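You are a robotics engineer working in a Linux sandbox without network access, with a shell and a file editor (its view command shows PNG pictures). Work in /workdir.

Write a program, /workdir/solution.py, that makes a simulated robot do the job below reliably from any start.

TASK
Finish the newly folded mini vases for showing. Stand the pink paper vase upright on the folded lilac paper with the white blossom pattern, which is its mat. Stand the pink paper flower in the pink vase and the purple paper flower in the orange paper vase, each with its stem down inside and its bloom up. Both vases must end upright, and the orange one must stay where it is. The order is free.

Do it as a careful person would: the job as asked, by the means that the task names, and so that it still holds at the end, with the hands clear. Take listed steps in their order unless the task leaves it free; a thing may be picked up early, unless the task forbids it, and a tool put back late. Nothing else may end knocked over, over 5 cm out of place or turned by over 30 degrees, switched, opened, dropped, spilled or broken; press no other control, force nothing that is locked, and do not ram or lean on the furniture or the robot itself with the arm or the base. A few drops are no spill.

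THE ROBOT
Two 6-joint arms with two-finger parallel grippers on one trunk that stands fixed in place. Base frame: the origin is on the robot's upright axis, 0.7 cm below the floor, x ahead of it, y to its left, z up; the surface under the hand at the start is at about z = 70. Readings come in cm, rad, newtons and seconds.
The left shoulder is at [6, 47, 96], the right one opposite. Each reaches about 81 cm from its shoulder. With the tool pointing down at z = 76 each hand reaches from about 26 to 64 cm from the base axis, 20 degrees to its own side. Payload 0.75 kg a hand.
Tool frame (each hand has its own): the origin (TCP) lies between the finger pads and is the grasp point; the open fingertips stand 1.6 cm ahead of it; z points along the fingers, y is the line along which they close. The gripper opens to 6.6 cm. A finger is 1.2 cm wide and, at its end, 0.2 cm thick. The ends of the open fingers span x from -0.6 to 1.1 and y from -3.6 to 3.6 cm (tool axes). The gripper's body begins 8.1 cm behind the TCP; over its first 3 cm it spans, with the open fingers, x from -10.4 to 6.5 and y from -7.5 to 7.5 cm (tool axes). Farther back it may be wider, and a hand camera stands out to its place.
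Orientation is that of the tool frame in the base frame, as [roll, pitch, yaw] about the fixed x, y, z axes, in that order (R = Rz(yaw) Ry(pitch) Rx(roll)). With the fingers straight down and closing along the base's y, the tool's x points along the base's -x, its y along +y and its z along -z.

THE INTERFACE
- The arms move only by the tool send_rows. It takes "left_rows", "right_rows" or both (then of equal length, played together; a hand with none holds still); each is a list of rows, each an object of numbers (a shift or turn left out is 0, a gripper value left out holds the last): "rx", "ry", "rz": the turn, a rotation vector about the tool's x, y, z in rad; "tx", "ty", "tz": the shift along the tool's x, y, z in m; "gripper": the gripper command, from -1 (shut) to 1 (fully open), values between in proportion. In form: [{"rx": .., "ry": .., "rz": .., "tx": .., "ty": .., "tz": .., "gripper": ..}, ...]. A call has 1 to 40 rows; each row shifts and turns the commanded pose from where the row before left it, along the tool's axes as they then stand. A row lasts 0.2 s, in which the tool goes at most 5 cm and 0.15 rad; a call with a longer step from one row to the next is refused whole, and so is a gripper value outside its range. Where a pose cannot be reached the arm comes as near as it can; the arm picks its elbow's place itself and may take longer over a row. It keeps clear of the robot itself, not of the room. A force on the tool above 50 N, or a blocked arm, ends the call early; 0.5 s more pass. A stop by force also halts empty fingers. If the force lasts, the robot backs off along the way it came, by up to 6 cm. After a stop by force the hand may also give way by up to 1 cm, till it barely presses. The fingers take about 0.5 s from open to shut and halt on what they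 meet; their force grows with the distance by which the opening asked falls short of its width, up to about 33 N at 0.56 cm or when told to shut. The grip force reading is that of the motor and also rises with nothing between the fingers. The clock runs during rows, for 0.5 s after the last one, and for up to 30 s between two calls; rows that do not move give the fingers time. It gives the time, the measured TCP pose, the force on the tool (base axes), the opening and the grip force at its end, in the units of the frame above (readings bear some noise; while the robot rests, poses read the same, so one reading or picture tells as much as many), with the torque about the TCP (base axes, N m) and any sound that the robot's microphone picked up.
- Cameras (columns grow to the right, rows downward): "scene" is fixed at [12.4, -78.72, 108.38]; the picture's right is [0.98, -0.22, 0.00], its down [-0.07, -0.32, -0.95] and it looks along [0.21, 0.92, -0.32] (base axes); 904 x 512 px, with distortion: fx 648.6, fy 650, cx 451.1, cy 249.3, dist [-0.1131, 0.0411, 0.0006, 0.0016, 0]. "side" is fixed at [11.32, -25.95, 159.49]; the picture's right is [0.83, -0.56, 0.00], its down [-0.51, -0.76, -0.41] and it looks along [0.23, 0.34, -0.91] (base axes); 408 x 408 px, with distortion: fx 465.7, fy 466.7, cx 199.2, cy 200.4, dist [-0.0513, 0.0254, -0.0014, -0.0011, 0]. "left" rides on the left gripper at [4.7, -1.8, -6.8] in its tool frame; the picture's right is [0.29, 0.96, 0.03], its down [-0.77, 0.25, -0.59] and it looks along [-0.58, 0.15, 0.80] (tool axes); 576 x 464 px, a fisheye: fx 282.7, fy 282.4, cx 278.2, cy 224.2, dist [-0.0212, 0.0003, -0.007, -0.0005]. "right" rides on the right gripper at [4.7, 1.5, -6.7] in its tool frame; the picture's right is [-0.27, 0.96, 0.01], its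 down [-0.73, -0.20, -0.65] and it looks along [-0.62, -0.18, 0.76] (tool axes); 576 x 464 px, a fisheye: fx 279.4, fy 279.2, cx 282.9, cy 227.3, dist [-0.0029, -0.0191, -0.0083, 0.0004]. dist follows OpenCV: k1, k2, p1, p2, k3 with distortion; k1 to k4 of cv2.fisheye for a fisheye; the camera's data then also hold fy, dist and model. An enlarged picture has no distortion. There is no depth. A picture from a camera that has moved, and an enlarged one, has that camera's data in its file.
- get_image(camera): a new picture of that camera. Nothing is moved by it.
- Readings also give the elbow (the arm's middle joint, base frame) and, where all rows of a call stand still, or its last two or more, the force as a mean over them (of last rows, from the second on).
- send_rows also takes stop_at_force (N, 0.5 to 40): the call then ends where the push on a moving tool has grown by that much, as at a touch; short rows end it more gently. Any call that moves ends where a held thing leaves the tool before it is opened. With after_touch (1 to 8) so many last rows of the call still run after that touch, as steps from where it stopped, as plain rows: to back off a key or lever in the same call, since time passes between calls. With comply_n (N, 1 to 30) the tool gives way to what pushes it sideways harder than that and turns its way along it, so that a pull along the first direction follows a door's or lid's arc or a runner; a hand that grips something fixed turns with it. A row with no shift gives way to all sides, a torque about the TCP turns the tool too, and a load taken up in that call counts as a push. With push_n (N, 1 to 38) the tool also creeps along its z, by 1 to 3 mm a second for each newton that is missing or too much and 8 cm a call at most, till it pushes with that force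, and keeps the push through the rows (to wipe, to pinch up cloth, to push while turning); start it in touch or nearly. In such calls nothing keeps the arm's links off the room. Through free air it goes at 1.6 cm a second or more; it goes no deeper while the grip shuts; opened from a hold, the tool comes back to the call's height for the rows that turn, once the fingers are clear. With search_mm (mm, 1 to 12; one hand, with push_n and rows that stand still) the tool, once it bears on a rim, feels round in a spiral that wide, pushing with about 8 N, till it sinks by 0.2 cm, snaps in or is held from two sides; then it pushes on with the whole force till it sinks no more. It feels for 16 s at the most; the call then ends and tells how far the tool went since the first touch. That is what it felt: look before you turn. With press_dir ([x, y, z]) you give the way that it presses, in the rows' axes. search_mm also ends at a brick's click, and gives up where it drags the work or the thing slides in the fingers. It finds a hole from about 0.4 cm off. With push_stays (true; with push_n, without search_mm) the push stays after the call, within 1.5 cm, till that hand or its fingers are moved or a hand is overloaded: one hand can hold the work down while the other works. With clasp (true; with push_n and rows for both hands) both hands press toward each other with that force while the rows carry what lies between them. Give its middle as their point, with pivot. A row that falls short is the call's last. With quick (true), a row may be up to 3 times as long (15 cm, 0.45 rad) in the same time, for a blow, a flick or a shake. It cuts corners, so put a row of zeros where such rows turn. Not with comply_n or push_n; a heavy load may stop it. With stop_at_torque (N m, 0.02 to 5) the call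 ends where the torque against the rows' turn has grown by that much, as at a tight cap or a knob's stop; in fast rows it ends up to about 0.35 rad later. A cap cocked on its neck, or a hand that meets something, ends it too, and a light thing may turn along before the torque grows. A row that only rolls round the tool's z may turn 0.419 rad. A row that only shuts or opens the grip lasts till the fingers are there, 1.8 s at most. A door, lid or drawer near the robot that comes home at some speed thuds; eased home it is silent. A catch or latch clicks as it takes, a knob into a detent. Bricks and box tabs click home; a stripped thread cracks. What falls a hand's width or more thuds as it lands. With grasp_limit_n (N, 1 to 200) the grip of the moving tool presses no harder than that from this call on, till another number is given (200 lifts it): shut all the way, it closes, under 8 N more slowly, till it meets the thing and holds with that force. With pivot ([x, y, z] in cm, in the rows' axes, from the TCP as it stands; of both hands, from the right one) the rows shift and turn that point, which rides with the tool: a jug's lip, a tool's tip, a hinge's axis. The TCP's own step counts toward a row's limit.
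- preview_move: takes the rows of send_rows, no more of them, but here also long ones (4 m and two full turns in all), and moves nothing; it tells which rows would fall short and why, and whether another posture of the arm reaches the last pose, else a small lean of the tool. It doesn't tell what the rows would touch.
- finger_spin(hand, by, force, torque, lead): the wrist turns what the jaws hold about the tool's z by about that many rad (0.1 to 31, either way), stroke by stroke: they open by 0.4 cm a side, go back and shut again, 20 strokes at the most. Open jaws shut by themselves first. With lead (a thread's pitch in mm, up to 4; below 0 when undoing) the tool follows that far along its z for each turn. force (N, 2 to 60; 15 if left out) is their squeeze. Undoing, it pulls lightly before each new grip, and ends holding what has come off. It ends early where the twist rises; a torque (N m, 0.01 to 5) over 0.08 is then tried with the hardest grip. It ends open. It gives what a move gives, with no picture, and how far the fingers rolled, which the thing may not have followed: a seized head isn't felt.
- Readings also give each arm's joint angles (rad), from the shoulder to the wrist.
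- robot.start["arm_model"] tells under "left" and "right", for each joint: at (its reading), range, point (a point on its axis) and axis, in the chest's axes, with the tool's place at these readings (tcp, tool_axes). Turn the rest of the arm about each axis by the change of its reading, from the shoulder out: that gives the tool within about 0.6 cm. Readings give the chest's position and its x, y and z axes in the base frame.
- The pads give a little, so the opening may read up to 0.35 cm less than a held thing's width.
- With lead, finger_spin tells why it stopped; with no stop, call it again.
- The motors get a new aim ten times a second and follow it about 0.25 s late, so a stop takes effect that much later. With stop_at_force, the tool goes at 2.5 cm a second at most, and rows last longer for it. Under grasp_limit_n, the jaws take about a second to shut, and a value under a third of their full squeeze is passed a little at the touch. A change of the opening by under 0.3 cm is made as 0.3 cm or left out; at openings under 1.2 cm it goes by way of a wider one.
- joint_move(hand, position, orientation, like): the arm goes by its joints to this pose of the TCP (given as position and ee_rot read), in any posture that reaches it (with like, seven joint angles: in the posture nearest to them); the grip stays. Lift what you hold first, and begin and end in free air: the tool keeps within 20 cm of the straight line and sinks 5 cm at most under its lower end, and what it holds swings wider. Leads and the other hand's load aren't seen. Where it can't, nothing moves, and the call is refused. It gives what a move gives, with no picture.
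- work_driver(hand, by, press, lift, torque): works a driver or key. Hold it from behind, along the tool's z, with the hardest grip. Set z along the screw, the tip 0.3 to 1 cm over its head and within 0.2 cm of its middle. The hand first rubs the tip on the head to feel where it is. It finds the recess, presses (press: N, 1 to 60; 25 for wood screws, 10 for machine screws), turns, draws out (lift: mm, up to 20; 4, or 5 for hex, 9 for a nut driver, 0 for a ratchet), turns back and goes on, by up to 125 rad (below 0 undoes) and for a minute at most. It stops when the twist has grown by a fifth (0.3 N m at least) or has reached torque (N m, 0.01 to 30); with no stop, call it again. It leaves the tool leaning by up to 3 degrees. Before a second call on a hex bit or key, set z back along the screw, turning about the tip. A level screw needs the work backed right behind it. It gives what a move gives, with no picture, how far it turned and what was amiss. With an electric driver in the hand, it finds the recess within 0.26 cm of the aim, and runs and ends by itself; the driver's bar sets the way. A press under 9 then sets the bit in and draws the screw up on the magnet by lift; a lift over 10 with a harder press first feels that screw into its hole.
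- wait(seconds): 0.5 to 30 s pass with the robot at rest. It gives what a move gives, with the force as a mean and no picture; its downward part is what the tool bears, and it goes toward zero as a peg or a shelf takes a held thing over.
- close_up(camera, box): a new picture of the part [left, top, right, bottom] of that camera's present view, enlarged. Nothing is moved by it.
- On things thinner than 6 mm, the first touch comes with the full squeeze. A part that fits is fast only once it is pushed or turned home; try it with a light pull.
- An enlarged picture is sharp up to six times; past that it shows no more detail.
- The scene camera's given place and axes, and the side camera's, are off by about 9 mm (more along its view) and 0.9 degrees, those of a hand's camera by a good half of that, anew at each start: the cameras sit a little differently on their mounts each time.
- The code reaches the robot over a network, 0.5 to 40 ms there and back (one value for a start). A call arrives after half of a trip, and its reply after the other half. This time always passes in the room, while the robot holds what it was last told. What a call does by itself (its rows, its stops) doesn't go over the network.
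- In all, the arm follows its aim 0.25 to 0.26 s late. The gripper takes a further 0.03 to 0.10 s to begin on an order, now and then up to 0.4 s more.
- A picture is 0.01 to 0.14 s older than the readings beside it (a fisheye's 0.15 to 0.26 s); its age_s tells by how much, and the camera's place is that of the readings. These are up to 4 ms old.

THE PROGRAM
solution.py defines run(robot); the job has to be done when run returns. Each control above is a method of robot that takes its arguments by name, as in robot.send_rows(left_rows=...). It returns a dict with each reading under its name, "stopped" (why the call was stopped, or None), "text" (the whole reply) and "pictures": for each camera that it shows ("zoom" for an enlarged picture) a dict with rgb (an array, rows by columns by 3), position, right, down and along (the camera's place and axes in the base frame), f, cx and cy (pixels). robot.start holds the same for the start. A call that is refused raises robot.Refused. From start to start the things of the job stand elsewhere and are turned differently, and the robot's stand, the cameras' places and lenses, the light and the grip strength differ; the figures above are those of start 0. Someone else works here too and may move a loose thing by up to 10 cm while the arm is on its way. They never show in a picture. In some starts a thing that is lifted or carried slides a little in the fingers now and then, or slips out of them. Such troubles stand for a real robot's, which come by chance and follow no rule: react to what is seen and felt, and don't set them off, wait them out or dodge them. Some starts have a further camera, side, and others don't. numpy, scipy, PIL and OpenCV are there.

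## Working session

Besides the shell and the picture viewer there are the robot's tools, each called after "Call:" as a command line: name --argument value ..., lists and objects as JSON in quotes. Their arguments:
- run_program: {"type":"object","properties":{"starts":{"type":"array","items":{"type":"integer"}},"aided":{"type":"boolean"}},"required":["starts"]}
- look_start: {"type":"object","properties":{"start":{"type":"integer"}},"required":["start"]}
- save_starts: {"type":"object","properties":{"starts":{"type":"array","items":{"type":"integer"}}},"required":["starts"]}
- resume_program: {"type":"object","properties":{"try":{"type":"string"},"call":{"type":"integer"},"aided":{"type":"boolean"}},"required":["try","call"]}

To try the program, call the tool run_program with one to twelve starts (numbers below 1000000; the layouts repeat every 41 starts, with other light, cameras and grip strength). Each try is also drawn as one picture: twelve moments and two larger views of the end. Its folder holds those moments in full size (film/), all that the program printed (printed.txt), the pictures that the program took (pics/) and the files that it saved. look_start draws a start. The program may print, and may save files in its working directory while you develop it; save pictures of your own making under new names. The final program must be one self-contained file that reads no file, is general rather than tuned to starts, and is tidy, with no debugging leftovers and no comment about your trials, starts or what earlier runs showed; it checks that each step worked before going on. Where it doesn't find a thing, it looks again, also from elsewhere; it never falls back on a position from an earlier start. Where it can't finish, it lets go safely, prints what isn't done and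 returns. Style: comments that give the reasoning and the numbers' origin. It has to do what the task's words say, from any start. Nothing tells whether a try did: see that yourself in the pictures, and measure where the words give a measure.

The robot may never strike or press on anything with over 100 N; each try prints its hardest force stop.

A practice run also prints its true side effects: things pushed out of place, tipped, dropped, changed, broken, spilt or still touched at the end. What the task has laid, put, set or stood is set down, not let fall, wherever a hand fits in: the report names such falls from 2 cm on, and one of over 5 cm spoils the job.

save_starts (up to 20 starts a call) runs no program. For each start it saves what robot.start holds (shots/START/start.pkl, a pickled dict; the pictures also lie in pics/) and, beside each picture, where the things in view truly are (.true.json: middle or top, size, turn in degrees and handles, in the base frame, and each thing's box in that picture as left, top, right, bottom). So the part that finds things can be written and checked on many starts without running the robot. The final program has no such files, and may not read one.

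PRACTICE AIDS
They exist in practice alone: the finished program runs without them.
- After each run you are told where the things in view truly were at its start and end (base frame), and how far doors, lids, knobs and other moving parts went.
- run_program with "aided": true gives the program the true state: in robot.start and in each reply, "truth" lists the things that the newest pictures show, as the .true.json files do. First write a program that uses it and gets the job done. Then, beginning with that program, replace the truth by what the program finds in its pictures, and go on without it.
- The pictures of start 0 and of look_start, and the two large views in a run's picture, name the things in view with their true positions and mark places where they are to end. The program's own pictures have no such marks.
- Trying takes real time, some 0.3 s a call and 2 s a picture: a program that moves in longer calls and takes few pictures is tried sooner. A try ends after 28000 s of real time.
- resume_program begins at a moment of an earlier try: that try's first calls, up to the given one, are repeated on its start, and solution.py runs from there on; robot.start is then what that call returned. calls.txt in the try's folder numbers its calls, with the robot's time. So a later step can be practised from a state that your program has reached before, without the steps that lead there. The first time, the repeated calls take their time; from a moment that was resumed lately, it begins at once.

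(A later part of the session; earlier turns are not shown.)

View /workdir/runs/059_start231/film.png

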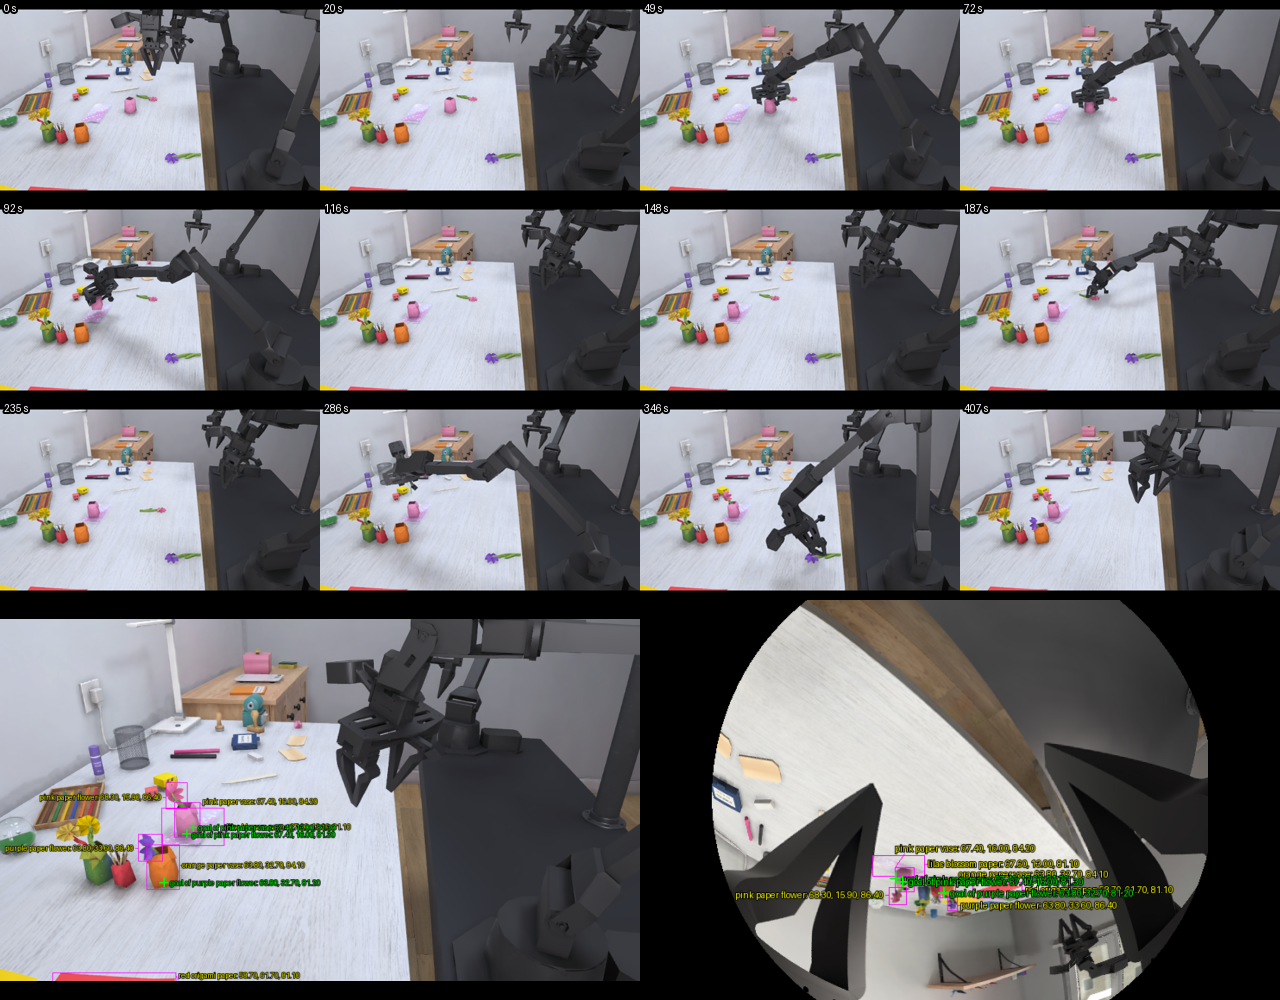

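View /workdir/runs/059_start229/film.png

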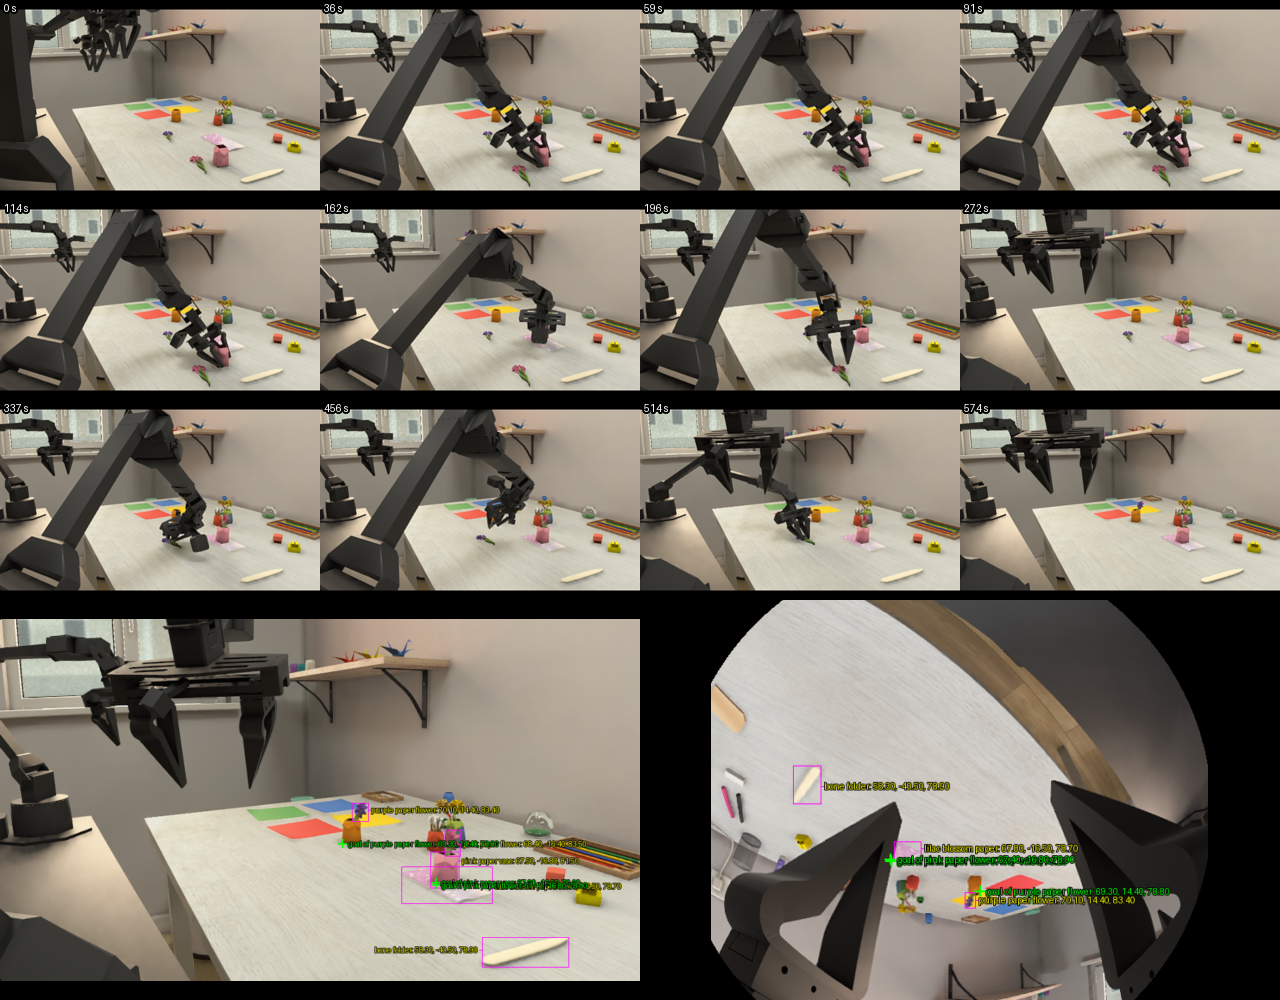

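```bash
cd /workdir && md5sum solution.py runs/059_start231/solution.py && sed -n 520,1060p solution.py
```

```text
9e379c660c4f1d75b1d49b57ceb28160  solution.py
9e379c660c4f1d75b1d49b57ceb28160  runs/059_start231/solution.py
        return Picture(self.robot.get_image(camera=self.name)["pictures"][self.name])

    def close_up(self, points, margin):
        """An enlarged picture of these points and a margin round them; None if out of view."""
        if self.pixels(points)[1].mean() < 0.3:
            return None
        sideways = margin * self.pose()[:3, :2].T
        pixels, _ = self.pixels(np.concatenate([points + side for side in (*sideways, *-sideways)]))
        low, high = pixels.min(0).clip(0, self.lens.size), pixels.max(0).clip(0, self.lens.size)
        try:
            reply = self.robot.close_up(camera=self.name, box=[float(v) for v in (*low, *high)])
        except self.robot.Refused:
            return None
        return Picture(reply["pictures"]["zoom"])


# ---------------------------------------------------------------------------------------------
# The arms
# ---------------------------------------------------------------------------------------------

JOINTS = [0, 1, 3, 4, 5, 6]     # the third of the seven readings is a joint that cannot move
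BRISK, LADEN, GENTLE, SLOW = 3.0, 2.1, 1.0, 0.35    # cm a row at the most; a row lasts 0.2 s
LEAST_STEP = 0.3        # the gripper makes no smaller changes
LOOSE = 0.6             # opening by this much sets a held thing free
TOUCHING = 0.35         # N; empty fingers read up to 0.3


class Arm:
    """Waist, shoulder, elbow, and a roll-pitch-roll wrist whose axes meet in one point."""

    def __init__(self, robot, name, estimate):
        self.robot, self.name, self.estimate = robot, name, estimate
        model = robot.start["arm_model"][name]
        shoulder, elbow, wrist = np.array(model["point"])[[1, 3, 5]]
        self.shoulder = shoulder + robot.start["chest position"]
        self.upper, self.fore = length(elbow - shoulder), length(wrist - elbow)
        self.hand = length(model["tcp"] - wrist)
        # The upper arm is cranked: at a reading of zero the elbow stands this far forward.
        self.crank = np.arccos((elbow - shoulder)[2] / self.upper) * np.sign(
            np.cross(Z, elbow - shoulder) @ model["axis"][1]) - model["at"][1]
        # The waist and the rolls count the other way round on one arm.
        self.mirror = np.sign(model["axis"][0][2])
        self.limits = np.array(model["range"])[JOINTS].T
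        # The true hand is off by an error in each joint's zero, most at the wrist, and by a shift.
        self.index = estimate.unknowns([0.025, 0.012, 0.012, 0.06, 0.05, 0.05, 0.6, 0.6, 0.4])
        self.read(robot.start)
        self.aim = self.joints
        self.lead = np.zeros(6)     # how far the aim lies ahead of the goal
        self.other = None
        # Friction stops a joint short of its aim, by this much when it moves down (first row) or
        # up its scale. The shoulder bears the arm's weight. These are refined as the arm moves.
        self.lag = np.array([[-2, -26, -3, -3, -3, -4], [2, 8, 8, 3, 3, 4]]) / 1000

    def read(self, reply):
        self.joints = np.array(reply[self.name + "_joint angles"])[JOINTS]
        self.gap = reply[self.name + "_finger_gap"]
        self.squeeze = reply[self.name + "_grip_force"]

    def links(self, joints):
        """Elbow and tool pose of the faultless arm."""
        waist, lift, bend, roll, pitch, spin = np.moveaxis(joints, -1, 0)
        root = shift(self.shoulder) @ turn(Z, self.mirror * waist)
        elbow = root @ turn(Y, lift + self.crank) @ shift(self.upper * Z)
        wrist = elbow @ turn(Y, bend - self.crank) @ shift(self.fore * Z)
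        return elbow, (wrist @ turn(Z, self.mirror * roll) @ turn(Y, pitch)
                       @ turn(Z, self.mirror * spin) @ shift(self.hand * Z))

    def tool(self, joints=None, values=None):
        """Where the tool truly is at these joint readings."""
        errors = (self.estimate.values if values is None else values)[..., self.index]
        joints = self.joints if joints is None else joints
        return shift(errors[..., 6:]) @ self.links(joints + errors[..., :6])[1]

    def wrist_joints(self, wrist):
        """Readings of waist, shoulder and elbow that bring the wrist there, or nearest to it."""
        errors = self.estimate.values[self.index]
        x, y, z = np.moveaxis(wrist - errors[6:] - self.shoulder, -1, 0)
        excess = x * x + y * y + z * z - self.upper ** 2 - self.fore ** 2
        bend = np.arccos(np.clip(excess / (2 * self.upper * self.fore), -1, 1))
        lift = (np.arctan2(np.hypot(x, y), z)
                - np.arctan2(self.fore * np.sin(bend), self.upper + self.fore * np.cos(bend)))
        waist = self.mirror * np.arctan2(y, x)
        return np.stack([waist, lift - self.crank, bend + self.crank], -1) - errors[:3]

    def solve(self, pose):
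        """Joint readings for a true tool pose. The wrist always bends the same way, so that no
        path has to pass through the straight wrist, where both rolls would have to flip."""
        errors = self.estimate.values[self.index]
        first = self.wrist_joints(origin(pose) - self.hand * pose[..., :3, 2])
        waist, lift, bend = np.moveaxis(first + errors[:3], -1, 0)
        rest = turn(Y, -lift - bend) @ turn(Z, -self.mirror * waist) @ pose
        last = np.stack([self.mirror * np.arctan2(rest[..., 1, 2], rest[..., 0, 2]),
                         np.arccos(np.clip(rest[..., 2, 2], -1, 1)),
                         self.mirror * np.arctan2(rest[..., 2, 1], -rest[..., 2, 0])], -1)
        return np.concatenate([first, last - errors[3:6]], -1)

    def leeway(self, joints):
        """The least angle left to a joint's end, the stretched elbow or the straight wrist."""
        low, high = self.limits.copy()
        low[2], low[4] = self.crank + 0.15, 0.15
        return np.minimum(joints - low, high - joints).min(-1)

    def balls(self, joints, gap):
        """Centres and radii of balls that fill the fingers, the gripper and the arm."""
        side = gap / 2
        pairs = [(0.3, side + 0.2, 1.0, 0.6), (0.3, side + 0.6, -0.5, 1.1),         # fingertips
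                 (-0.6, side + 1.1, -2.5, 1.1), (1.1, side + 1.1, -2.5, 1.1),
                 (-1.2, side + 1.6, -5.2, 1.5), (1.7, side + 1.6, -5.2, 1.5),
                 (0.3, 6.0, -9.0, 2.2), (-1.5, 2.3, -9.3, 2.2), (1.3, 2.3, -9.3, 2.2),     # rail
                 (5.5, 1.4, -8.1, 1.8),                                             # hand camera
                 (-9.7, 1.0, -11.5, 1.9), (-7.2, 1.0, -12.4, 1.9)]                  # bracket
        own = np.array([(x, sign * y, z, radius) for x, y, z, radius in pairs for sign in (-1, 1)]
                       + [(-4, 0, -12.5, 2.3), (-0.7, 0, -12.5, 2.8), (0, 0, -16, 3.4),
                          (0, 0, -self.hand, 3.8)])
        hand = carried(self.tool(joints), own[:, :3])
        elbow = origin(self.links(joints)[0])[..., None, :]
        shares = np.linspace(0, 1, 6)[1:-1, None]
        arm = [elbow + (hand[..., -1:, :] - elbow) * shares, elbow,
               elbow + (self.shoulder - elbow) * shares]
        return np.concatenate([hand] + arm, -2), np.append(own[:, 3], [4.5] * 9)

    def send(self, rows):
        for first in range(0, len(rows), 40):
            reply = self.robot.send_rows(**{self.name + "_rows": rows[first:first + 40]})
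            for arm in (self, self.other):
                arm.read(reply)
                if reply["stopped"]:        # a stop resets the aims, which the rows count from
                    arm.aim, arm.lead = arm.joints, np.zeros(6)
            if reply["stopped"]:
                raise Setback(f"the {self.name} arm stopped: {reply['stopped']}")
        # So does a pose that the robot cannot take. Friction leaves a miss of 1.5 cm at the most.
        miss = apart(self.tool(self.aim - self.lead), self.tool())
        if "out of reach" in reply["text"] or miss > 3:
            self.aim = self.joints + self.lead
            raise Setback(f"the {self.name} arm did not get where it was sent")

    def follow(self, path, pace):
        """Go along a path of joint readings, easing in and out and aiming ahead of the friction."""
        path = np.vstack([self.joints, path])
        poses = self.links(path)[1]
        steps = difference(poses[1:], poses[:-1])
        # Turning the hand or a joint counts as if it swung a lever of 28 or 22 cm.
        swings = 22 * np.abs(np.diff(path, axis=0)).max(1)
        strides = np.max([length(steps[:, :3]), 28 * length(steps[:, 3:]), swings], 0)
        way = np.append(0, np.cumsum(strides + 1e-6))
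        count = int(way[-1] / pace) + 4
        speed = np.minimum(np.minimum(np.arange(count) + 1, count - np.arange(count)), 4)
        marks = np.cumsum(speed) / speed.sum() * way[-1]
        stations = np.column_stack([np.interp(marks, way, column) for column in path.T])
        sense, rows = np.zeros(6, int), []
        for previous, station in zip([self.joints, *stations], stations):
            moving = station != previous
            sense[moving] = np.sign(station - previous)[moving]
            self.lead = np.where(moving, self.lag[(sense + 1) // 2, range(6)], self.aim - previous)
            rows += self.rows_to(station + self.lead)
        # Without a still row at the end, the rest of the way would come in the next call.
        self.send(rows + [{"tx": 0.0}])
        short = (path[-1] - self.joints).clip(-0.01, 0.01)
        # Part of a miss is chance, and part is the arm's weight, which acts whichever way it goes.
        self.lag += (0.35 * np.abs(sense) + np.outer([-0.15, 0.15], sense)) * short

    def rows_to(self, aim):
        """The row that takes the aim there; two or more where one would be too long."""
        step = inverse(self.links(self.aim)[1]) @ self.links(aim)[1]
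        change = difference(step, np.eye(4))
        if length(change[:3]) > 4.8 or length(change[3:]) > 0.145:
            return self.rows_to((self.aim + aim) / 2) + self.rows_to(aim)
        self.aim = aim
        return [dict(zip(("tx", "ty", "tz", "rx", "ry", "rz"),
                         map(float, (*change[:3] / 100, *change[3:]))))]

    def line(self, goal):
        """Joint readings along the straight way to a pose; None if it leaves the arm's range."""
        start = self.tool()
        shares = np.linspace(0, 1, 13)[1:, None]
        path = self.solve(nudged(start, difference(goal, start) * shares))
        jump = np.abs(np.diff([self.joints, *path], axis=0)).max()
        return path if self.leeway(path).min() > 0 and jump < 0.4 else None

    def glide(self, goal, pace=GENTLE):
        path = self.line(goal)
        if path is None:
            raise Setback(f"the {self.name} arm cannot go on from here")
        self.follow(path, pace)

    def settle(self, goal):
        """Glide to a pose, and correct till the fingertips are within 1.2 mm of their goal."""
        lag = self.lag.copy()
        self.glide(goal, SLOW)
        joints = self.solve(goal)
        for _ in range(5):
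            if length(carried(goal, FINGERTIP) - carried(self.tool(), FINGERTIP))[0] < 0.12:
                return
            # The readings step by 1.5 mrad; a joint that near is better left at rest.
            self.follow(np.where(np.abs(joints - self.joints) > 0.0015, joints, self.joints), SLOW)
        self.lag = lag      # something may be in the way, which must not be learnt as friction

    def set_fingers(self, gap):
        # A light thing that rocks between the fingers is taken for lost, which only ends the call.
        with contextlib.suppress(Setback):
            self.send([{"gripper": float(min(2 * gap / FULL_GAP - 1, 1))}])
        if abs(self.gap - gap) > LEAST_STEP / 2:        # now and then the gripper begins 0.4 s late
            self.read(self.robot.wait(seconds=0.5))

    def open_to(self, gap):
        """Set the opening; a small first step lets go without a flick."""
        for step in (min(self.gap + LOOSE, gap), gap, gap):
            if abs(step - self.gap) > LEAST_STEP:
                self.set_fingers(step)

    def pinch(self, narrowest, widest, squeeze):
        """Close till this squeeze is felt. False if there is nothing of such a width.

        The paper dents under a few newtons, less than the robot's own force limit lets pass at
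        the touch. So the gap is set by position: down to the widest that the thing can be, then
        1 mm tighter each round, coming from a wider gap to make so small a change.
        """
        gap, touched = widest, False
        for _ in range(20):
            steps = max(int((self.gap - gap) / LEAST_STEP) - 1, 2)
            self.set_fingers(gap + steps * LEAST_STEP)
            for _ in range(steps):
                # Fingers that halt wider than asked go on to their full squeeze. A step that is
                # asked short, and rounded up by the gripper, keeps them from that.
                if self.gap > gap + 0.75 * LEAST_STEP:
                    self.set_fingers(self.gap - 0.75 * LEAST_STEP)
                if self.squeeze > squeeze:
                    return True
            if touched and self.squeeze > TOUCHING:     # it gives way instead of pushing back
                return True
            # The gripper moves by whole millimetres from where it is. Counted from anywhere else,
            # a round would now and then tighten by two, which can crush a vase.
            gap, touched = self.gap - 0.1, self.squeeze > TOUCHING
            if gap < narrowest:
                break
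        return False


# ---------------------------------------------------------------------------------------------
# Finding the things
# ---------------------------------------------------------------------------------------------

STEM_DOWN = turn(Y, -np.pi / 2)
MAT_HEIGHT = 0.2        # the upper sheet bulges a little
MAT_STEP = 0.25         # of the grid on which it is measured: about a pixel of a fixed camera


class Thing:
    """Something to be moved, with the place where it was last seen."""

    def __init__(self, colour, vase=None):
        self.colour, self.vase = colour, vase       # a flower belongs in a vase
        self.name = f"the {colour} {type(self).__name__.lower()}"
        self.place = None
        self.found = False      # whether the latest look or search showed it
        self.planted = False    # whether it was last seen standing in its vase

    @property
    def holder(self):
        return self.place and self.place.holder

    def pose(self):
        return self.place.pose()

    def upright(self):
        return self.pose()[2, 2] > 0.96


class Vase(Thing):
    shape = VASE
    area = 18       # cm2 of its colour in a picture
    widths = np.array([3.2, 4.3])       # the least and the most it measures between the fingers
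    # It weighs some 0.02 N. Its sides give by 2 mm at about 0.8 N, and past that it is crushed.
    squeeze = 0.55
    symmetries = turn(Z, circle(4))
    # The ways it can rest: as it should, and knocked over onto a face or an edge.
    attitudes = (turn(Z, circle(16)[:4]),
                 np.concatenate([turn(Z, circle(16)) @ turn(Y, 1.65) @ turn(Z, roll)
                                 for roll in (0, np.pi / 4)]))
    balls = np.array([(0, 0, 1.6, 2.5), (0, 0, 3.6, 2.4)])      # centres and radii that fill it


class Flower(Thing):
    shape = FLOWER
    area = 6
    widths = np.array([1.2, 1.66])
    squeeze = 0.9       # it is stiffer than a vase, and must not swing under its bloom's weight
    symmetries = turn(Z, [0.0])
    attitudes = (turn(Z, circle(30)), turn(Z, circle(30)) @ turn(X, np.pi))     # face up, face down
    balls = np.array([(-4.4, 0, 0.5, 0.7), (-3.2, -0.1, 0.5, 0.7), (-1.9, 0, 0.5, 0.9),
                      (-0.4, 0.2, 0.5, 1.1), (1.0, 0, 0.5, 0.7), (3.1, 0, 0.5, 2.0)])


class Mat(namedtuple("Mat", "pose length")):
    """A square folded in half; x runs along it."""

    def margin(self, points):
        """How far points lie inside its edge; negative outside."""
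        own = np.abs((points - origin(self.pose)) @ self.pose[:3, :2])
        return (self.length / np.array([2, 4]) - own).min(-1)


class Scene:
    """What the cameras show of the table."""

    def __init__(self, robot, estimate, arms):
        self.estimate, self.arms = estimate, arms
        riders = {arm.name: arm for arm in arms}
        self.cameras = [Camera(robot, name, estimate, riders.get(name))
                        for name in robot.start["pictures"]]
        orange, pink = Vase("orange"), Vase("pink")
        self.things = [orange, pink, Flower("pink", pink), Flower("purple", orange)]
        self.mat = None
        self.mat_found = False
        self.clutter = np.zeros((0, 3))
        self.footholds = []     # x and y of places where something has rested

    def survey(self):
        pictures = self.overview()
        for thing in self.things:
            self.locate(thing, pictures)
        self.mat_found = self.find_mat(pictures)
        self.map_clutter(pictures)
        resting = [thing.pose() for thing in self.things if thing.found]
        for pose in resting + [self.mat.pose] * self.mat_found if self.mat else resting:
            if all(length(pose[:2, 3] - known) > 5 for known in self.footholds):
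                self.footholds.append(pose[:2, 3])

    def middle(self):
        """The middle of the work: of the things seen, or else where the fixed cameras look."""
        spots = [origin(thing.pose()) for thing in self.things if thing.place]
        return np.mean(spots or [self.on_table(camera, Z) for camera in self.cameras
                                 if not camera.arm], 0)

    def on_table(self, camera, ray, height=0.0):
        """Where a ray of a camera comes down to this height over the table."""
        pose = camera.pose()
        ray = pose[:3, :3] @ ray
        return origin(pose) + ray * (self.estimate.table + height - pose[2, 3]) / min(ray[2], -0.01)

    def points(self, thing, own=None):
        own = thing.shape.points if own is None else np.asarray(own)
        return carried(thing.pose(), own * self.estimate.scale)

    def balls(self, thing, poses=None):
        """Centres and radii of the balls that fill a thing, where it is or at these poses."""
        own = thing.balls * self.estimate.scale
        return carried(thing.pose() if poses is None else poses, own[:, :3]), own[:, 3]

    def height(self, thing):
        """Of a thing's lowest point over the table."""
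        return self.points(thing)[:, 2].min() - self.estimate.table

    def camera_of(self, arm):
        return next(camera for camera in self.cameras if camera.arm is arm)

    def overview(self):
        return {camera: camera.picture() for camera in self.cameras}

    # Vases and flowers

    def fit(self, camera, picture, shape, colour, likely, unlikely=()):
        """The best fit near two stacks of guesses. An outline looks the same when the thing is
        mirrored in depth, so an unlikely guess has to fit clearly better to win."""
        fitter = OutlineFitter(picture, shape, colour, self.estimate.scale)
        first, second = (fitter.best([inverse(camera.pose()) @ guess for guess in guesses], 2.5)
                         for guesses in (likely, unlikely))
        return second if second and (not first or second.seen > first.seen + 0.1) else first

    def measure(self, thing, shape, likely, unlikely=()):
        """Fit a shape near the guesses with every camera, and note the place. False if in vain."""
        guesses = np.array([*likely, *unlikely])
        points = carried(guesses, shape.points * self.estimate.scale).reshape(-1, 3)
        fits = {}
        for camera in self.cameras:
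            picture = camera.close_up(points, 3.0 if len(guesses) == 1 else 1.5)
            fit = picture and self.fit(camera, picture, shape, thing.colour, likely, unlikely)
            # The less of it shows, the better that part has to match.
            if fit and fit.seen > max(0.2, 0.95 - fit.match):
                fits[camera] = fit
        return self.note(thing, fits)

    def look(self, thing):
        """Measure a thing anew near its last place."""
        swung = ()
        if thing.holder:        # it may have swung about the line between the fingertips
            tips = thing.holder.tool() @ shift(FINGERTIP)
            swung = tips @ turn(Y, np.linspace(-0.9, 0.9, 12)) @ inverse(tips) @ thing.pose()
        return self.measure(thing, thing.shape, [thing.pose()], swung)

    def look_in_vase(self, flower):
        """Measure a flower that has settled against its vase's rim, leaning and turned any way."""
        if not (flower.vase.place and flower.vase.upright()):
            return False
        bloom = FLOWER.coloured_middle * self.estimate.scale
        leans = turn([(0, 0, 0), Y, -Y, Z, -Z, 2 * Z, -2 * Z], 0.27)[:, None] @ turn(X, circle(12))
        return self.measure(flower, FLOWER_TOP, (
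            flower.vase.pose() @ shift((bloom[0] - STEM_END * self.estimate.scale) * Z)
            @ STEM_DOWN @ leans.reshape(-1, 4, 4) @ shift(-bloom)))

    def locate(self, thing, pictures=None):
        """Find a thing that no hand holds: where it was, in its vase, or anywhere else."""
        if thing.place and not thing.planted and self.look(thing):
            return True
        thing.planted = bool(thing.place and thing.vase and self.look_in_vase(thing))
        return thing.planted or self.search(thing, pictures or self.overview())

    def search(self, thing, pictures):
        """Look for a thing wherever a picture shows a patch of its colour. False if in vain."""
        fits = {}
        for camera, whole in pictures.items():
            for spot in self.patches(thing, camera, whole)[:3]:
                fit = self.examine(thing, camera, spot)
                # More must show than in a look, as other things have the same colours.
                if fit and fit.seen > 0.55 and fit.match > 0.65:
                    fits[camera] = fit
                    break
        return self.note(thing, fits)

    def patches(self, thing, camera, picture):
        """Spots within reach that show the thing's colour, the likeliest size first."""
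        mask = cv2.morphologyEx(picture.mask(thing.colour), cv2.MORPH_CLOSE, np.ones((3, 3)))
        _, _, stats, centres = cv2.connectedComponentsWithStats((mask > 0.5).astype(np.uint8))
        ranked = []
        for pixels, centre in zip(stats[1:, cv2.CC_STAT_AREA], centres[1:]):
            spot = self.on_table(camera, picture.ray(centre), thing.shape.coloured_middle[2])
            area = pixels * (length(spot - origin(camera.pose())) / picture.focal[0]) ** 2
            oddness = abs(np.log(area / thing.area / self.estimate.scale ** 2))
            if oddness < 1.7 and min(length(spot - arm.shoulder) for arm in self.arms) < 110:
                ranked.append((oddness + length(spot - self.middle()) / 50, spot))
        return [spot for _, spot in sorted(ranked, key=lambda pair: pair[0])]

    def examine(self, thing, camera, spot):
        """The best fit of a thing, in any attitude, to a close-up of one spot."""
        picture = camera.close_up(spot[None], 1.1 * np.ptp(thing.shape.points, axis=0).max())
        if not picture:
            return None
        # Until things have been seen, the table's height and so their distance is vague.
        known = any(other.place for other in self.things)
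        factors = np.array([0.93, 1.07] if known else [0.75, 0.87, 1, 1.15, 1.33])
        eye = origin(camera.pose())
        spots = shift(eye + (spot - eye) * factors[:, None])[:, None]
        back = shift(-thing.shape.coloured_middle * self.estimate.scale)
        return self.fit(camera, picture, thing.shape, thing.colour,
                        *((spots @ ways @ back).reshape(-1, 4, 4) for ways in thing.attitudes))

    def note(self, thing, fits):
        """Give a thing a new place from the fits of one moment."""
        def agreeing(pose):
            for camera, fit in fits.items():
                twins = fit.pose @ thing.symmetries
                angles = length(difference(camera.pose() @ twins, pose)[:, 3:])
                if angles.min() < 0.5:
                    yield camera, fit._replace(pose=twins[angles.argmin()])

        thing.found = False
        if fits:
            pose = max((camera.pose() @ fit.pose for camera, fit in
                        sorted(fits.items(), key=lambda pair: -pair[1].seen)),
                       key=lambda pose: sum(fit.seen ** 2 for _, fit in agreeing(pose)))
            place = self.new_place(thing, pose)
            if self.estimate.add([Sighting(camera, place, fit, self.estimate.scale)
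                                  for camera, fit in agreeing(pose)]):
                thing.place, thing.found = place, True
        return thing.found

    def new_place(self, thing, pose):
        if thing.holder:        # it can slide and swing along the fingers' faces, hardly across
            return Place(self.estimate, thing.pose(), [0.6, 0.25, 0.6, 0.2, 0.4, 0.2], thing.holder)
        if pose[2, 2] < 0.96:
            return Place(self.estimate, pose, [3, 3, 3, 0.5, 0.5, 0.5])
        # What rests the right way up stands level on the table, or nearly level on the mat.
        on_mat = self.mat and self.mat.margin(carried(pose, thing.shape.points)).max() > 0
        height, play = (MAT_HEIGHT, 0.15) if on_mat else (0.0, 0.04)
        level = shift((*pose[:2, 3], self.estimate.table + height)) @ turn(Z, heading(pose))
        return Place(self.estimate, level, [30, 30, play, play / 4, play / 4, 1])

    def sight_fingers(self, arm):
        """Tie a hand's camera to its fingers, which show against the bright table."""
        camera = self.camera_of(arm)
        shape = finger_shape(arm.gap)
        picture = camera.close_up(carried(arm.tool(), shape.points), 1.0)
        guess = inverse(camera.pose()) @ arm.tool()
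        fit = picture and OutlineFitter(picture, shape, None, 1.0).best(
            shift(np.outer([-1, 0, 1], Z)) @ guess, 0.8)
        if fit and fit.seen > 0.5:
            place = Place(self.estimate, arm.tool(), [0.01] * 3 + [0.002] * 3, arm)
            self.estimate.add([Sighting(camera, place, fit)])

    # The mat and whatever else is on the table

    def grid(self, middle, half, step, height):
        offsets = np.arange(-half, half + step / 2, step)
        x, y = np.meshgrid(middle[0] + offsets, middle[1] + offsets)
        return np.dstack([x, y, np.full_like(x, self.estimate.table + height)])

    def lilac_map(self, pictures, grid):
        """For each grid point: how lilac it is (0 to 1), how much more so than the 13 by 13 points
        round it (-1 to 1), and whether any camera sees it."""
        lilac, contrast, witnesses = np.zeros((3, *grid.shape[:2]), np.float32)
        for camera, picture in pictures.items():
            pixels, inside = camera.pixels(grid)
            red, green, blue = cv2.split(picture.rgb)
            # Lilac has more red and blue than green; red paper that shines has more red only.
            tinge = np.minimum(red + blue - 2 * green, 4 * (blue - green)) / (red + blue + 0.01)
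            tinge = sampled(tinge, pixels)
            pale = np.float32((picture.value > 0.4) & (picture.saturation < 0.27)
                              & (picture.mask("pink") < 0.2))
            plain = np.float32(inside & (sampled(cv2.erode(pale, np.ones((5, 5))), pixels) > 0.5))
            if plain.any():
                # The print fades from a tinge of 0.15 to 0.05 over the table's own.
                lilac += plain * ramp(tinge - np.percentile(tinge[plain > 0], 40), 0, 0.07)
                around = cv2.blur(plain * tinge, (13, 13)) / (cv2.blur(plain, (13, 13)) + 1e-6)
                contrast += plain * np.clip((tinge - around) / 0.05, -1, 1)
                witnesses += plain
        return lilac / witnesses.clip(1), contrast / witnesses.clip(1), witnesses > 0

    def find_mat(self, pictures):
        """Look for the mat where it last lay, and else round the most lilac patch."""
        if self.mat and self.outline_mat(pictures, origin(self.mat.pose)):
            return True
        grid = self.grid(self.middle(), 50, 0.5, MAT_HEIGHT)
        lilac, _, _ = self.lilac_map(pictures, grid)
        standing_out = cv2.blur(lilac, (11, 11)) - cv2.blur(lilac, (51, 51))
        return self.outline_mat(pictures, grid.reshape(-1, 3)[standing_out.argmax()])

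    def outline_mat(self, pictures, spot):
        """Measure the mat near a spot. False if it isn't there."""
        grid = self.grid(spot, 18, MAT_STEP, MAT_HEIGHT)
        lilac, contrast, seen = self.lilac_map(pictures, grid)
        # Lilac votes 0.65 for a rectangle, so over a third of it must be seen lilac.
        rough = self.rectangle(grid, seen * (lilac - 0.35), circle(60)[:30], 0.22)
        if rough:
            # An arm's shadow has a tinge too and swells it, but only the paper has a sharp edge.
            angles = heading(rough.pose) + np.radians(np.arange(-18, 19, 3))
            self.mat = self.rectangle(grid, contrast * (rough.margin(grid) > -2), angles) or rough
        return bool(rough)

    def rectangle(self, grid, votes, angles, least=0.0):
        """The mat that covers the most votes, with at least this many for each of its points."""
        offsets = self.grid((0, 0), 12, MAT_STEP, 0)
```

```bash
cd /workdir && sed -n 1060,1400p solution.py
```

```text
        offsets = self.grid((0, 0), 12, MAT_STEP, 0)
        best, most = None, 0
        for side, angle in itertools.product(np.arange(12, 20.5, 0.7), angles):
            area = ramp(Mat(turn(Z, angle), side).margin(offsets), -MAT_STEP / 2, MAT_STEP / 2)
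            sums = cv2.filter2D(np.float32(votes), -1, area, borderType=cv2.BORDER_CONSTANT)
            if sums.max() > max(most, least * area.sum()):
                middle, most = grid.reshape(-1, 3)[sums.argmax()], sums.max()
                best = Mat(shift(middle) @ turn(Z, angle), side)
        return best

    def map_clutter(self, pictures):
        """Points over the table that every camera shows in one colour: something stands there."""
        middle = self.middle()
        grid = np.concatenate([self.grid(middle, 45, 1.0, height) for height in range(2, 15)])
        witnesses, free, hues = 0, False, 0
        for camera, picture in pictures.items():
            pixels, inside = camera.pixels(grid)
            coloured = (picture.saturation > 0.38) & (picture.value > 0.08)
            hue = np.dstack([np.cos(np.radians(picture.hue)), np.sin(np.radians(picture.hue))])
            # Blurring keeps thin things from being lost between cameras that are a little off.
            hue = sampled(cv2.blur(hue * coloured[..., None], (5, 5)), pixels)
            shows = inside & (length(hue) > 0.05)
            free = free | inside & ~shows & (sampled(picture.value, pixels) > 0.4)
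            witnesses = witnesses + shows
            hues = hues + unit(hue + 1e-9) * shows[..., None]
        points = grid[~free & (witnesses > 1) & (length(hues) > 0.93 * witnesses)]
        for thing in self.things:
            if thing.place and len(points):
                points = points[cKDTree(self.points(thing)).query(points)[0] > 2.5]
        # Pale things, such as the swabs in a vase, may stand out of whatever is tall.
        tall = points[points[:, 2] > self.estimate.table + 3.5]
        self.clutter = np.concatenate([points, tall + 3.5 * Z])


# ---------------------------------------------------------------------------------------------
# Choosing grips, goals and routes
# ---------------------------------------------------------------------------------------------

STANDOFF = 7.0      # a hand stops this far from a thing to look: past its top, with 3 cm to spare
# The beam that bears the arms, and 1 cm round it: the robot shuns it by its own, inexact readings.
BEAM = np.array([(-25, -63, 76), (18, 63, 84.5)])

Move = namedtuple("Move", "cost arm grip target")       # grip: the tool in the thing's frame


def backed_off(tool, distance=STANDOFF):
    """The tool drawn back half way between its own axis and straight up."""
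    return shift(distance * unit(Z - tool[..., :3, 2])) @ tool


def withdrawn(tool):
    """The tool drawn back along its own axis, which frees the fingers from a thing's sides."""
    return tool @ shift(-STANDOFF * Z)


def shortfall(value, enough):
    """The cost of having less than enough: 0 if there is enough, 1 if there is nothing."""
    return np.maximum(1 - value / enough, 0) ** 2


class Planner:
    """Costs of hand poses for one arm, given where everything else now stands."""

    def __init__(self, scene, arm, ignored=()):
        self.scene, self.arm = scene, arm
        centres, radii = arm.other.balls(arm.other.joints, arm.other.gap)
        # The other arm may not be calibrated yet, and a fixed camera has a stand.
        self.balls = [*zip(centres[::2], radii[::2] + 3)]
        self.balls += [(origin(camera.pose()), 10) for camera in scene.cameras if not camera.arm]
        for thing in scene.things:
            # A thing that is out of sight is taken to be where it last rested.
            there = thing.found or thing.place and thing.upright()
            if there and not thing.holder and thing not in ignored:
                self.balls += zip(*scene.balls(thing))
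        self.clutter = cKDTree(scene.clutter)

    def crowding(self, centres, radii):
        """The cost of balls being near known things, the beam or clutter."""
        gaps = length(centres - centres.clip(*BEAM))
        for centre, radius in self.balls:
            gaps = np.minimum(gaps, length(centres - centre) - radius)
        gap = (gaps - radii).min(-1)
        # The clutter is mapped on the large side, so it is shunned but not forbidden.
        loose_gap = (self.clutter.query(centres, distance_upper_bound=8)[0] - radii).min(-1)
        return 6 * shortfall(gap, 2.5) + 100 * (gap < 0) + 3 * shortfall(loose_gap, 2.5)

    def strain(self, joints, gap):
        """The cost of postures; 100 or more where the arm can't or mustn't take them."""
        leeway = self.arm.leeway(joints)
        cost = 2 * shortfall(leeway.clip(0), 0.4) + 1000.0 * (leeway < 0)
        able = leeway >= 0
        if able.any():
            centres, radii = self.arm.balls(joints[able], gap)
            # The fingertips' four balls are left out: they are meant to come down to the table.
            height = (centres[..., 2] - radii)[:, 4:].min(-1) - self.scene.estimate.table
            cost[able] += (self.crowding(centres, radii)
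                           + 6 * shortfall(height, 2.5) + 100 * (height < 0.3))
        return cost

    def cost(self, tools, gap, above=None):
        """The cost of taking a thing at these tool poses or, from above, of setting it down."""
        stops = [backed_off(tools)] if above is None else [above, withdrawn(tools)]
        joints = self.arm.solve(np.array([tools, *stops]))
        flips = np.abs(joints - joints[0]).max((0, -1)) > 1.0
        # A margin for the corrections that the next look will bring.
        tight = self.arm.leeway(joints).min(0) < 0.08
        return self.strain(joints, gap).max(0) + 100 * flips + 8 * tight

    def route(self, goal, load=None):
        """The cheapest of several ways to a pose: straight or joint by joint, low or high."""
        arm = self.arm
        start, end = arm.tool(), arm.solve(goal)
        times = np.linspace(0, 1, 41)[1:, None]
        arch = np.sin(np.pi / 2 * np.minimum(ramp(times, 0, 0.25), ramp(times, 1, 0.75)))
        shares = (1 - np.cos(np.pi * ramp(times, 0.05, 0.95))) / 2
        straight = nudged(start, difference(goal, start) * shares)
        paths, costs, present = [], [], self.strain(arm.joints[None], arm.gap)
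        for lift in (0, 3, 6, 10, 15, 22):
            swung = arm.joints + (end - arm.joints) * shares
            swung[:, 1:2] -= arch * lift / 50       # the shoulder lifts the hand at some 50 cm
            paths += [arm.solve(shift(arch * lift * Z) @ straight), swung]
        for path in paths:
            tools = arm.tool(path)
            cost = self.strain(path, arm.gap)
            if load:
                centres, radii = self.scene.balls(load, tools @ inverse(start) @ load.pose())
                height = (centres[..., 2] - radii).min(-1) - self.scene.estimate.table
                # Clear of the table, but no higher than need be, in case it slips.
                cost += 6 * shortfall(height, 1.5) + height / 20
                cost += self.crowding(centres, radii + 0.5)
            # An arm too near to something or to its limits may leave, in the way's first third.
            leaving = np.logical_and.accumulate(cost[:13] >= 100)
            cost[:13] -= leaving * np.minimum(cost[:13], present + 200) // 100 * 100
            steps = np.abs(np.diff([arm.joints, *path], axis=0)).max(1)
            way = length(np.diff(origin(tools), axis=0)).sum()
            costs.append(cost.max() + cost.mean() + way / 100
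                         + steps.sum() / 5 + 1000 * (steps.max() > 0.4))
        if min(costs) >= 100:
            raise Setback(f"no clear way for the {arm.name} arm")
        return paths[np.argmin(costs)]


def opening(thing, scale):
    """How far the fingers open to take a thing: 1 cm to spare on each side, if they can."""
    return min(thing.widths[1] * scale + 2.0, FULL_GAP)


def bloom_room(holds, scale):
    """How near the fingers come to a flower's bloom while they close in these grips."""
    faces = ConvexHull(FLOWER.coloured * scale).equations
    gaps = np.linspace(Flower.widths[1] * scale, opening(Flower, scale), 5)
    corners = np.array([finger_shape(gap).points for gap in gaps])
    ends, roots = corners.reshape(-1, 2, 4, 3).swapaxes(0, 1)
    edges = carried(holds, np.linspace(ends, roots, 16).reshape(-1, 3))
    return (edges @ faces[:, :3].T + faces[:, 3]).max(-1).min(-1)


def grips(thing, scale):
    """Tool poses in the thing's frame that take it as it now lies, and what each one costs."""
    down = turn(Y, np.pi) @ shift(-FINGERTIP)
    if isinstance(thing, Vase):
        # Across two faces or two edges. The fingers' ends can snag the thin wall, so the hand
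        # leans and reaches past the middle. From straight above it only takes the stiffer edges.
        rounds, leans = np.meshgrid(range(8), np.radians([-65, -52, -40, -27, 0, 27, 40, 52, 65]))
        reach = 2.7 if thing.upright() else 1.5     # under a fallen vase, the table is nearer
        beyond = np.where(leans == 0, 0.5, reach)[..., None] * scale
        poses = (shift(3.2 * scale * Z) @ turn(Z, rounds * np.pi / 4) @ turn(Y, leans)
                 @ shift(-beyond * Z) @ down)
        costs = 2 * (np.abs(leans) - 0.7) ** 2 + np.where(rounds % 2, 0, 0.3 + 100 * (leans == 0))
    else:
        # The bare stem is too thin to be pinched unharmed, and the domed bloom squeezes out. So the
        # fingers close across the stem and the leaf's tip, square to the stem's bend there. A skew
        # grip is less sure, and is only for where the hand has no room otherwise.
        leans, sides, skews = np.meshgrid(np.radians([-40, -25, 0, 12, 20, 28, 35, 42]),
                                          circle(2), [0, -0.3, 0.3])
        spot = shift(scale * np.array([0.05, 0.29, 0])) @ turn(Z, 0.14)
        if thing.pose()[2, 2] < 0:
            spot = spot @ shift(BLOOM_DEPTH * scale * Z) @ turn(X, np.pi)
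        # The fingers' lower corner stays 3 mm over the table, with the leaf's tip right above it:
        # met by a finger's edge instead of its face, the leaf would wedge the flower out.
        heights = 0.3 + TIP_WIDTH / 2 * np.abs(np.sin(leans))
        offsets = np.stack([-0.62 * leans, 0 * leans, heights], -1)
        poses = spot @ shift(offsets) @ turn(Z, skews) @ turn(Y, leans) @ turn(Z, sides) @ down
        # With its camera on the stem's side, the hand later sees the stem go into the vase.
        costs = 4 * (leans - 0.49).clip(-0.5) ** 2 + 0.6 * (sides > 0) + 5 * (skews != 0)
        # A finger that comes down on the bloom crushes it.
        room = bloom_room(poses, scale)
        costs += 10 * shortfall(room, 0.5) + 100 * (room < 0.2)
    poses, costs = poses.reshape(-1, 4, 4), costs.ravel()
    usable = (costs < 100) & (np.abs((thing.pose() @ poses)[:, 2, 1]) < 0.4)    # closing sideways
    return poses[usable], costs[usable]


class Target:
    """Offers poses for a thing, with their costs; "look" measures the target anew."""

    vase = None

    def look(self):
        return True

    def raised(self, pose, rise):
        return shift(rise * Z) @ pose

    def above(self, pose, grip):
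        """Where the tool stops for a look before it brings the thing down to this pose."""
        return self.raised(pose, 2.5) @ grip


class OnMat(Target):
    def __init__(self, scene):
        self.scene = scene

    def poses(self, grip):
        """In the mat's middle if that can be; 4 mm high, as paper that is pressed on slides off."""
        along, angles = (grid.ravel() for grid in np.meshgrid([0, -0.2, 0.2], circle(24)))
        spots = np.outer(along * self.scene.mat.length, X) + 0.4 * Z
        return self.scene.mat.pose @ shift(spots) @ turn(Z, angles), 10 * np.abs(along)

    def look(self):
        return self.scene.find_mat(self.scene.overview())


class InVase(Target):
    def __init__(self, scene, vase):
        self.scene, self.vase = scene, vase

    def at_rim(self, grip):
        """The flower's x at the rim, once the fingertips are within 3 mm of the rim or the stem's
        end within 3 mm of the vase's floor."""
        corners = carried(grip, FINGERTIP + np.outer([-0.5, 0.5], TIP_WIDTH * X))
        return min(*corners[:, 0], (STEM_END + VASE_HEIGHT - 0.2) * self.scene.estimate.scale) - 0.3

    def poses(self, grip):
        """Stem and leaf have most room square to the mouth's sides. A flower that tips onto an
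        opening finger drags the vase over, so it leans 10 degrees away from the hand, and stands
        2.5 mm towards it to have room to tip clear."""
        scale, side = self.scene.estimate.scale, -np.sign(grip[2, 2])
        centre = np.array([self.at_rim(grip), 0.25 * scale, (STEM_DEPTH / 2 - 0.25 * side) * scale])
        leaning = STEM_DOWN @ turn(Y, np.radians(10) * side) @ shift(-centre)
        mouth = self.vase.pose() @ shift(VASE_HEIGHT * scale * Z)
        return mouth @ turn(Z, circle(24)) @ leaning, 0.6 * np.sin(2 * circle(24)) ** 2

    def raised(self, pose, rise):
        return pose @ shift(rise * X)

    def depth(self, grip):
        return self.at_rim(grip) - STEM_END * self.scene.estimate.scale

    def above(self, pose, grip):
        return self.raised(pose, self.depth(grip) + 3.5) @ grip

    def look(self):
        return self.scene.locate(self.vase) and self.vase.upright()


class OnTable(Target):
    def __init__(self, spots, costs):
        self.spots, self.costs = spots, costs

    def poses(self, grip):
        return self.spots, self.costs


def free_spots(scene, thing, resting):
    """Poses to set a thing down in for a while, as it rested before, and their costs. They lie
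    between places where things have stood, so they are surely on the table."""
    between = [a + (b - a) * share for a, b in itertools.product(scene.footholds, repeat=2)
               for share in np.linspace(0, 1, 7)]
    spots = np.unique(np.round(np.array(between) / 4) * 4, axis=0)
    poses = (shift(np.column_stack([spots, np.full(len(spots), 0.2)]))[:, None]
             @ turn(Z, circle(12)) @ shift(-origin(resting) * (X + Y)) @ resting).reshape(-1, 4, 4)
    centres, radii = scene.balls(thing, poses)
    costs = Planner(scene, thing.holder or scene.arms[0], [thing]).crowding(centres, radii + 1)
    if scene.mat:
        costs += 5 * (scene.mat.margin(centres) + radii + 1 > 0).any(-1)
    free = costs <= max(costs.min(), 99)
    return poses[free], costs[free]


def goal_costs(planner, thing, target, grip):
    """The poses that a target offers, and the cost of bringing a thing to each in this grip."""
    gap = opening(thing, planner.scene.estimate.scale)
    poses, costs = target.poses(grip)
    costs = costs + planner.crowding(*planner.scene.balls(thing, poses))
    return poses, costs + planner.cost(poses @ grip, gap, target.above(poses, grip))


def best_move(scene, thing, target, earlier):
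    """The cheapest move to the target or, if two moves cost much less, the first of these.

    Each earlier move of this thing makes its grip dearer, and each detour a further one, so that
    the job doesn't go round in circles.
    """
    detour_cost = 3.0 * (1 + sum(isinstance(move.target, OnTable) for move in earlier))
    gap = opening(thing, scene.estimate.scale)
    holds, hold_costs = grips(thing, scene.estimate.scale)
    planners = [Planner(scene, arm, [thing]) for arm in scene.arms]
    taking = hold_costs + [planner.cost(thing.pose() @ holds, gap) for planner in planners]
    for move in earlier:
        likeness = shortfall(length(difference(holds, move.grip)), 0.6)
        taking[scene.arms.index(move.arm)] += 2.5 * likeness
    placers = [Planner(scene, arm, [thing, target.vase]) for arm in scene.arms]
    putting = np.array([[goal_costs(placer, thing, target, grip)[1].min() for grip in holds]
                        for placer in placers])
    choices = [(target, taking + putting)]
    if (taking + putting).min() > taking.min() + detour_cost:
        spots, spot_costs = free_spots(scene, thing, thing.pose())
        there = np.array([[planner.cost(spots @ grip, gap) for grip in holds]
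                          for planner in planners])
        onward = spot_costs + (there + (hold_costs + putting)[..., None]).min((0, 1))
        choices.append((OnTable(spots, onward), taking + (there + onward).min(-1) + detour_cost))
    moves = [Move(cost, scene.arms[arm], holds[hold], goal) for goal, costs in choices
             for (arm, hold), cost in np.ndenumerate(costs) if cost < 100]
    for move in sorted(moves, key=lambda move: move.cost):
        with contextlib.suppress(Setback):
            Planner(scene, move.arm).route(backed_off(thing.pose() @ move.grip))
            return move
    raise Setback(f"no hand can take {thing.name} to its place")


def lookout(scene, arm, reach):
    """A pose at this distance from the shoulder from which the hand's camera faces the work,
    clear of it and of the fixed cameras' lines of sight."""
    middle = scene.middle()
    aside = np.linspace(-1.2, 1.2, 13)
    bearings = np.arctan2(*(middle - arm.shoulder)[1::-1]) + aside
    spots = arm.shoulder + reach * turn(Z, bearings)[:, :3, 0] + 8 * Z
    # The camera is toed in, to look through between the fingers.
    along = scene.camera_of(arm).mount[:3, 2]
    headings = np.arctan2(*(middle - spots).T[1::-1]) - np.arctan2(along[1], -along[0])
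    tools = shift(spots) @ turn(Z, headings) @ turn(Y, np.pi - 0.3)
    joints = arm.solve(tools)
    centres, radii = arm.balls(joints, FULL_GAP)
    ends = [middle] + [origin(thing.pose()) for thing in scene.things if thing.place]
    sights = np.concatenate([np.linspace(origin(camera.pose()), end, 40) for end in ends
                             for camera in scene.cameras if not camera.arm])
    view = (cKDTree(sights).query(centres)[0] - radii).min(-1)
    costs = (Planner(scene, arm).strain(joints, FULL_GAP) + 3 * shortfall(view, 10)
             + 8 * shortfall(length((spots - middle)[:, :2]), 40) + 0.5 * aside ** 2)
    return tools[costs.argmin()]
```

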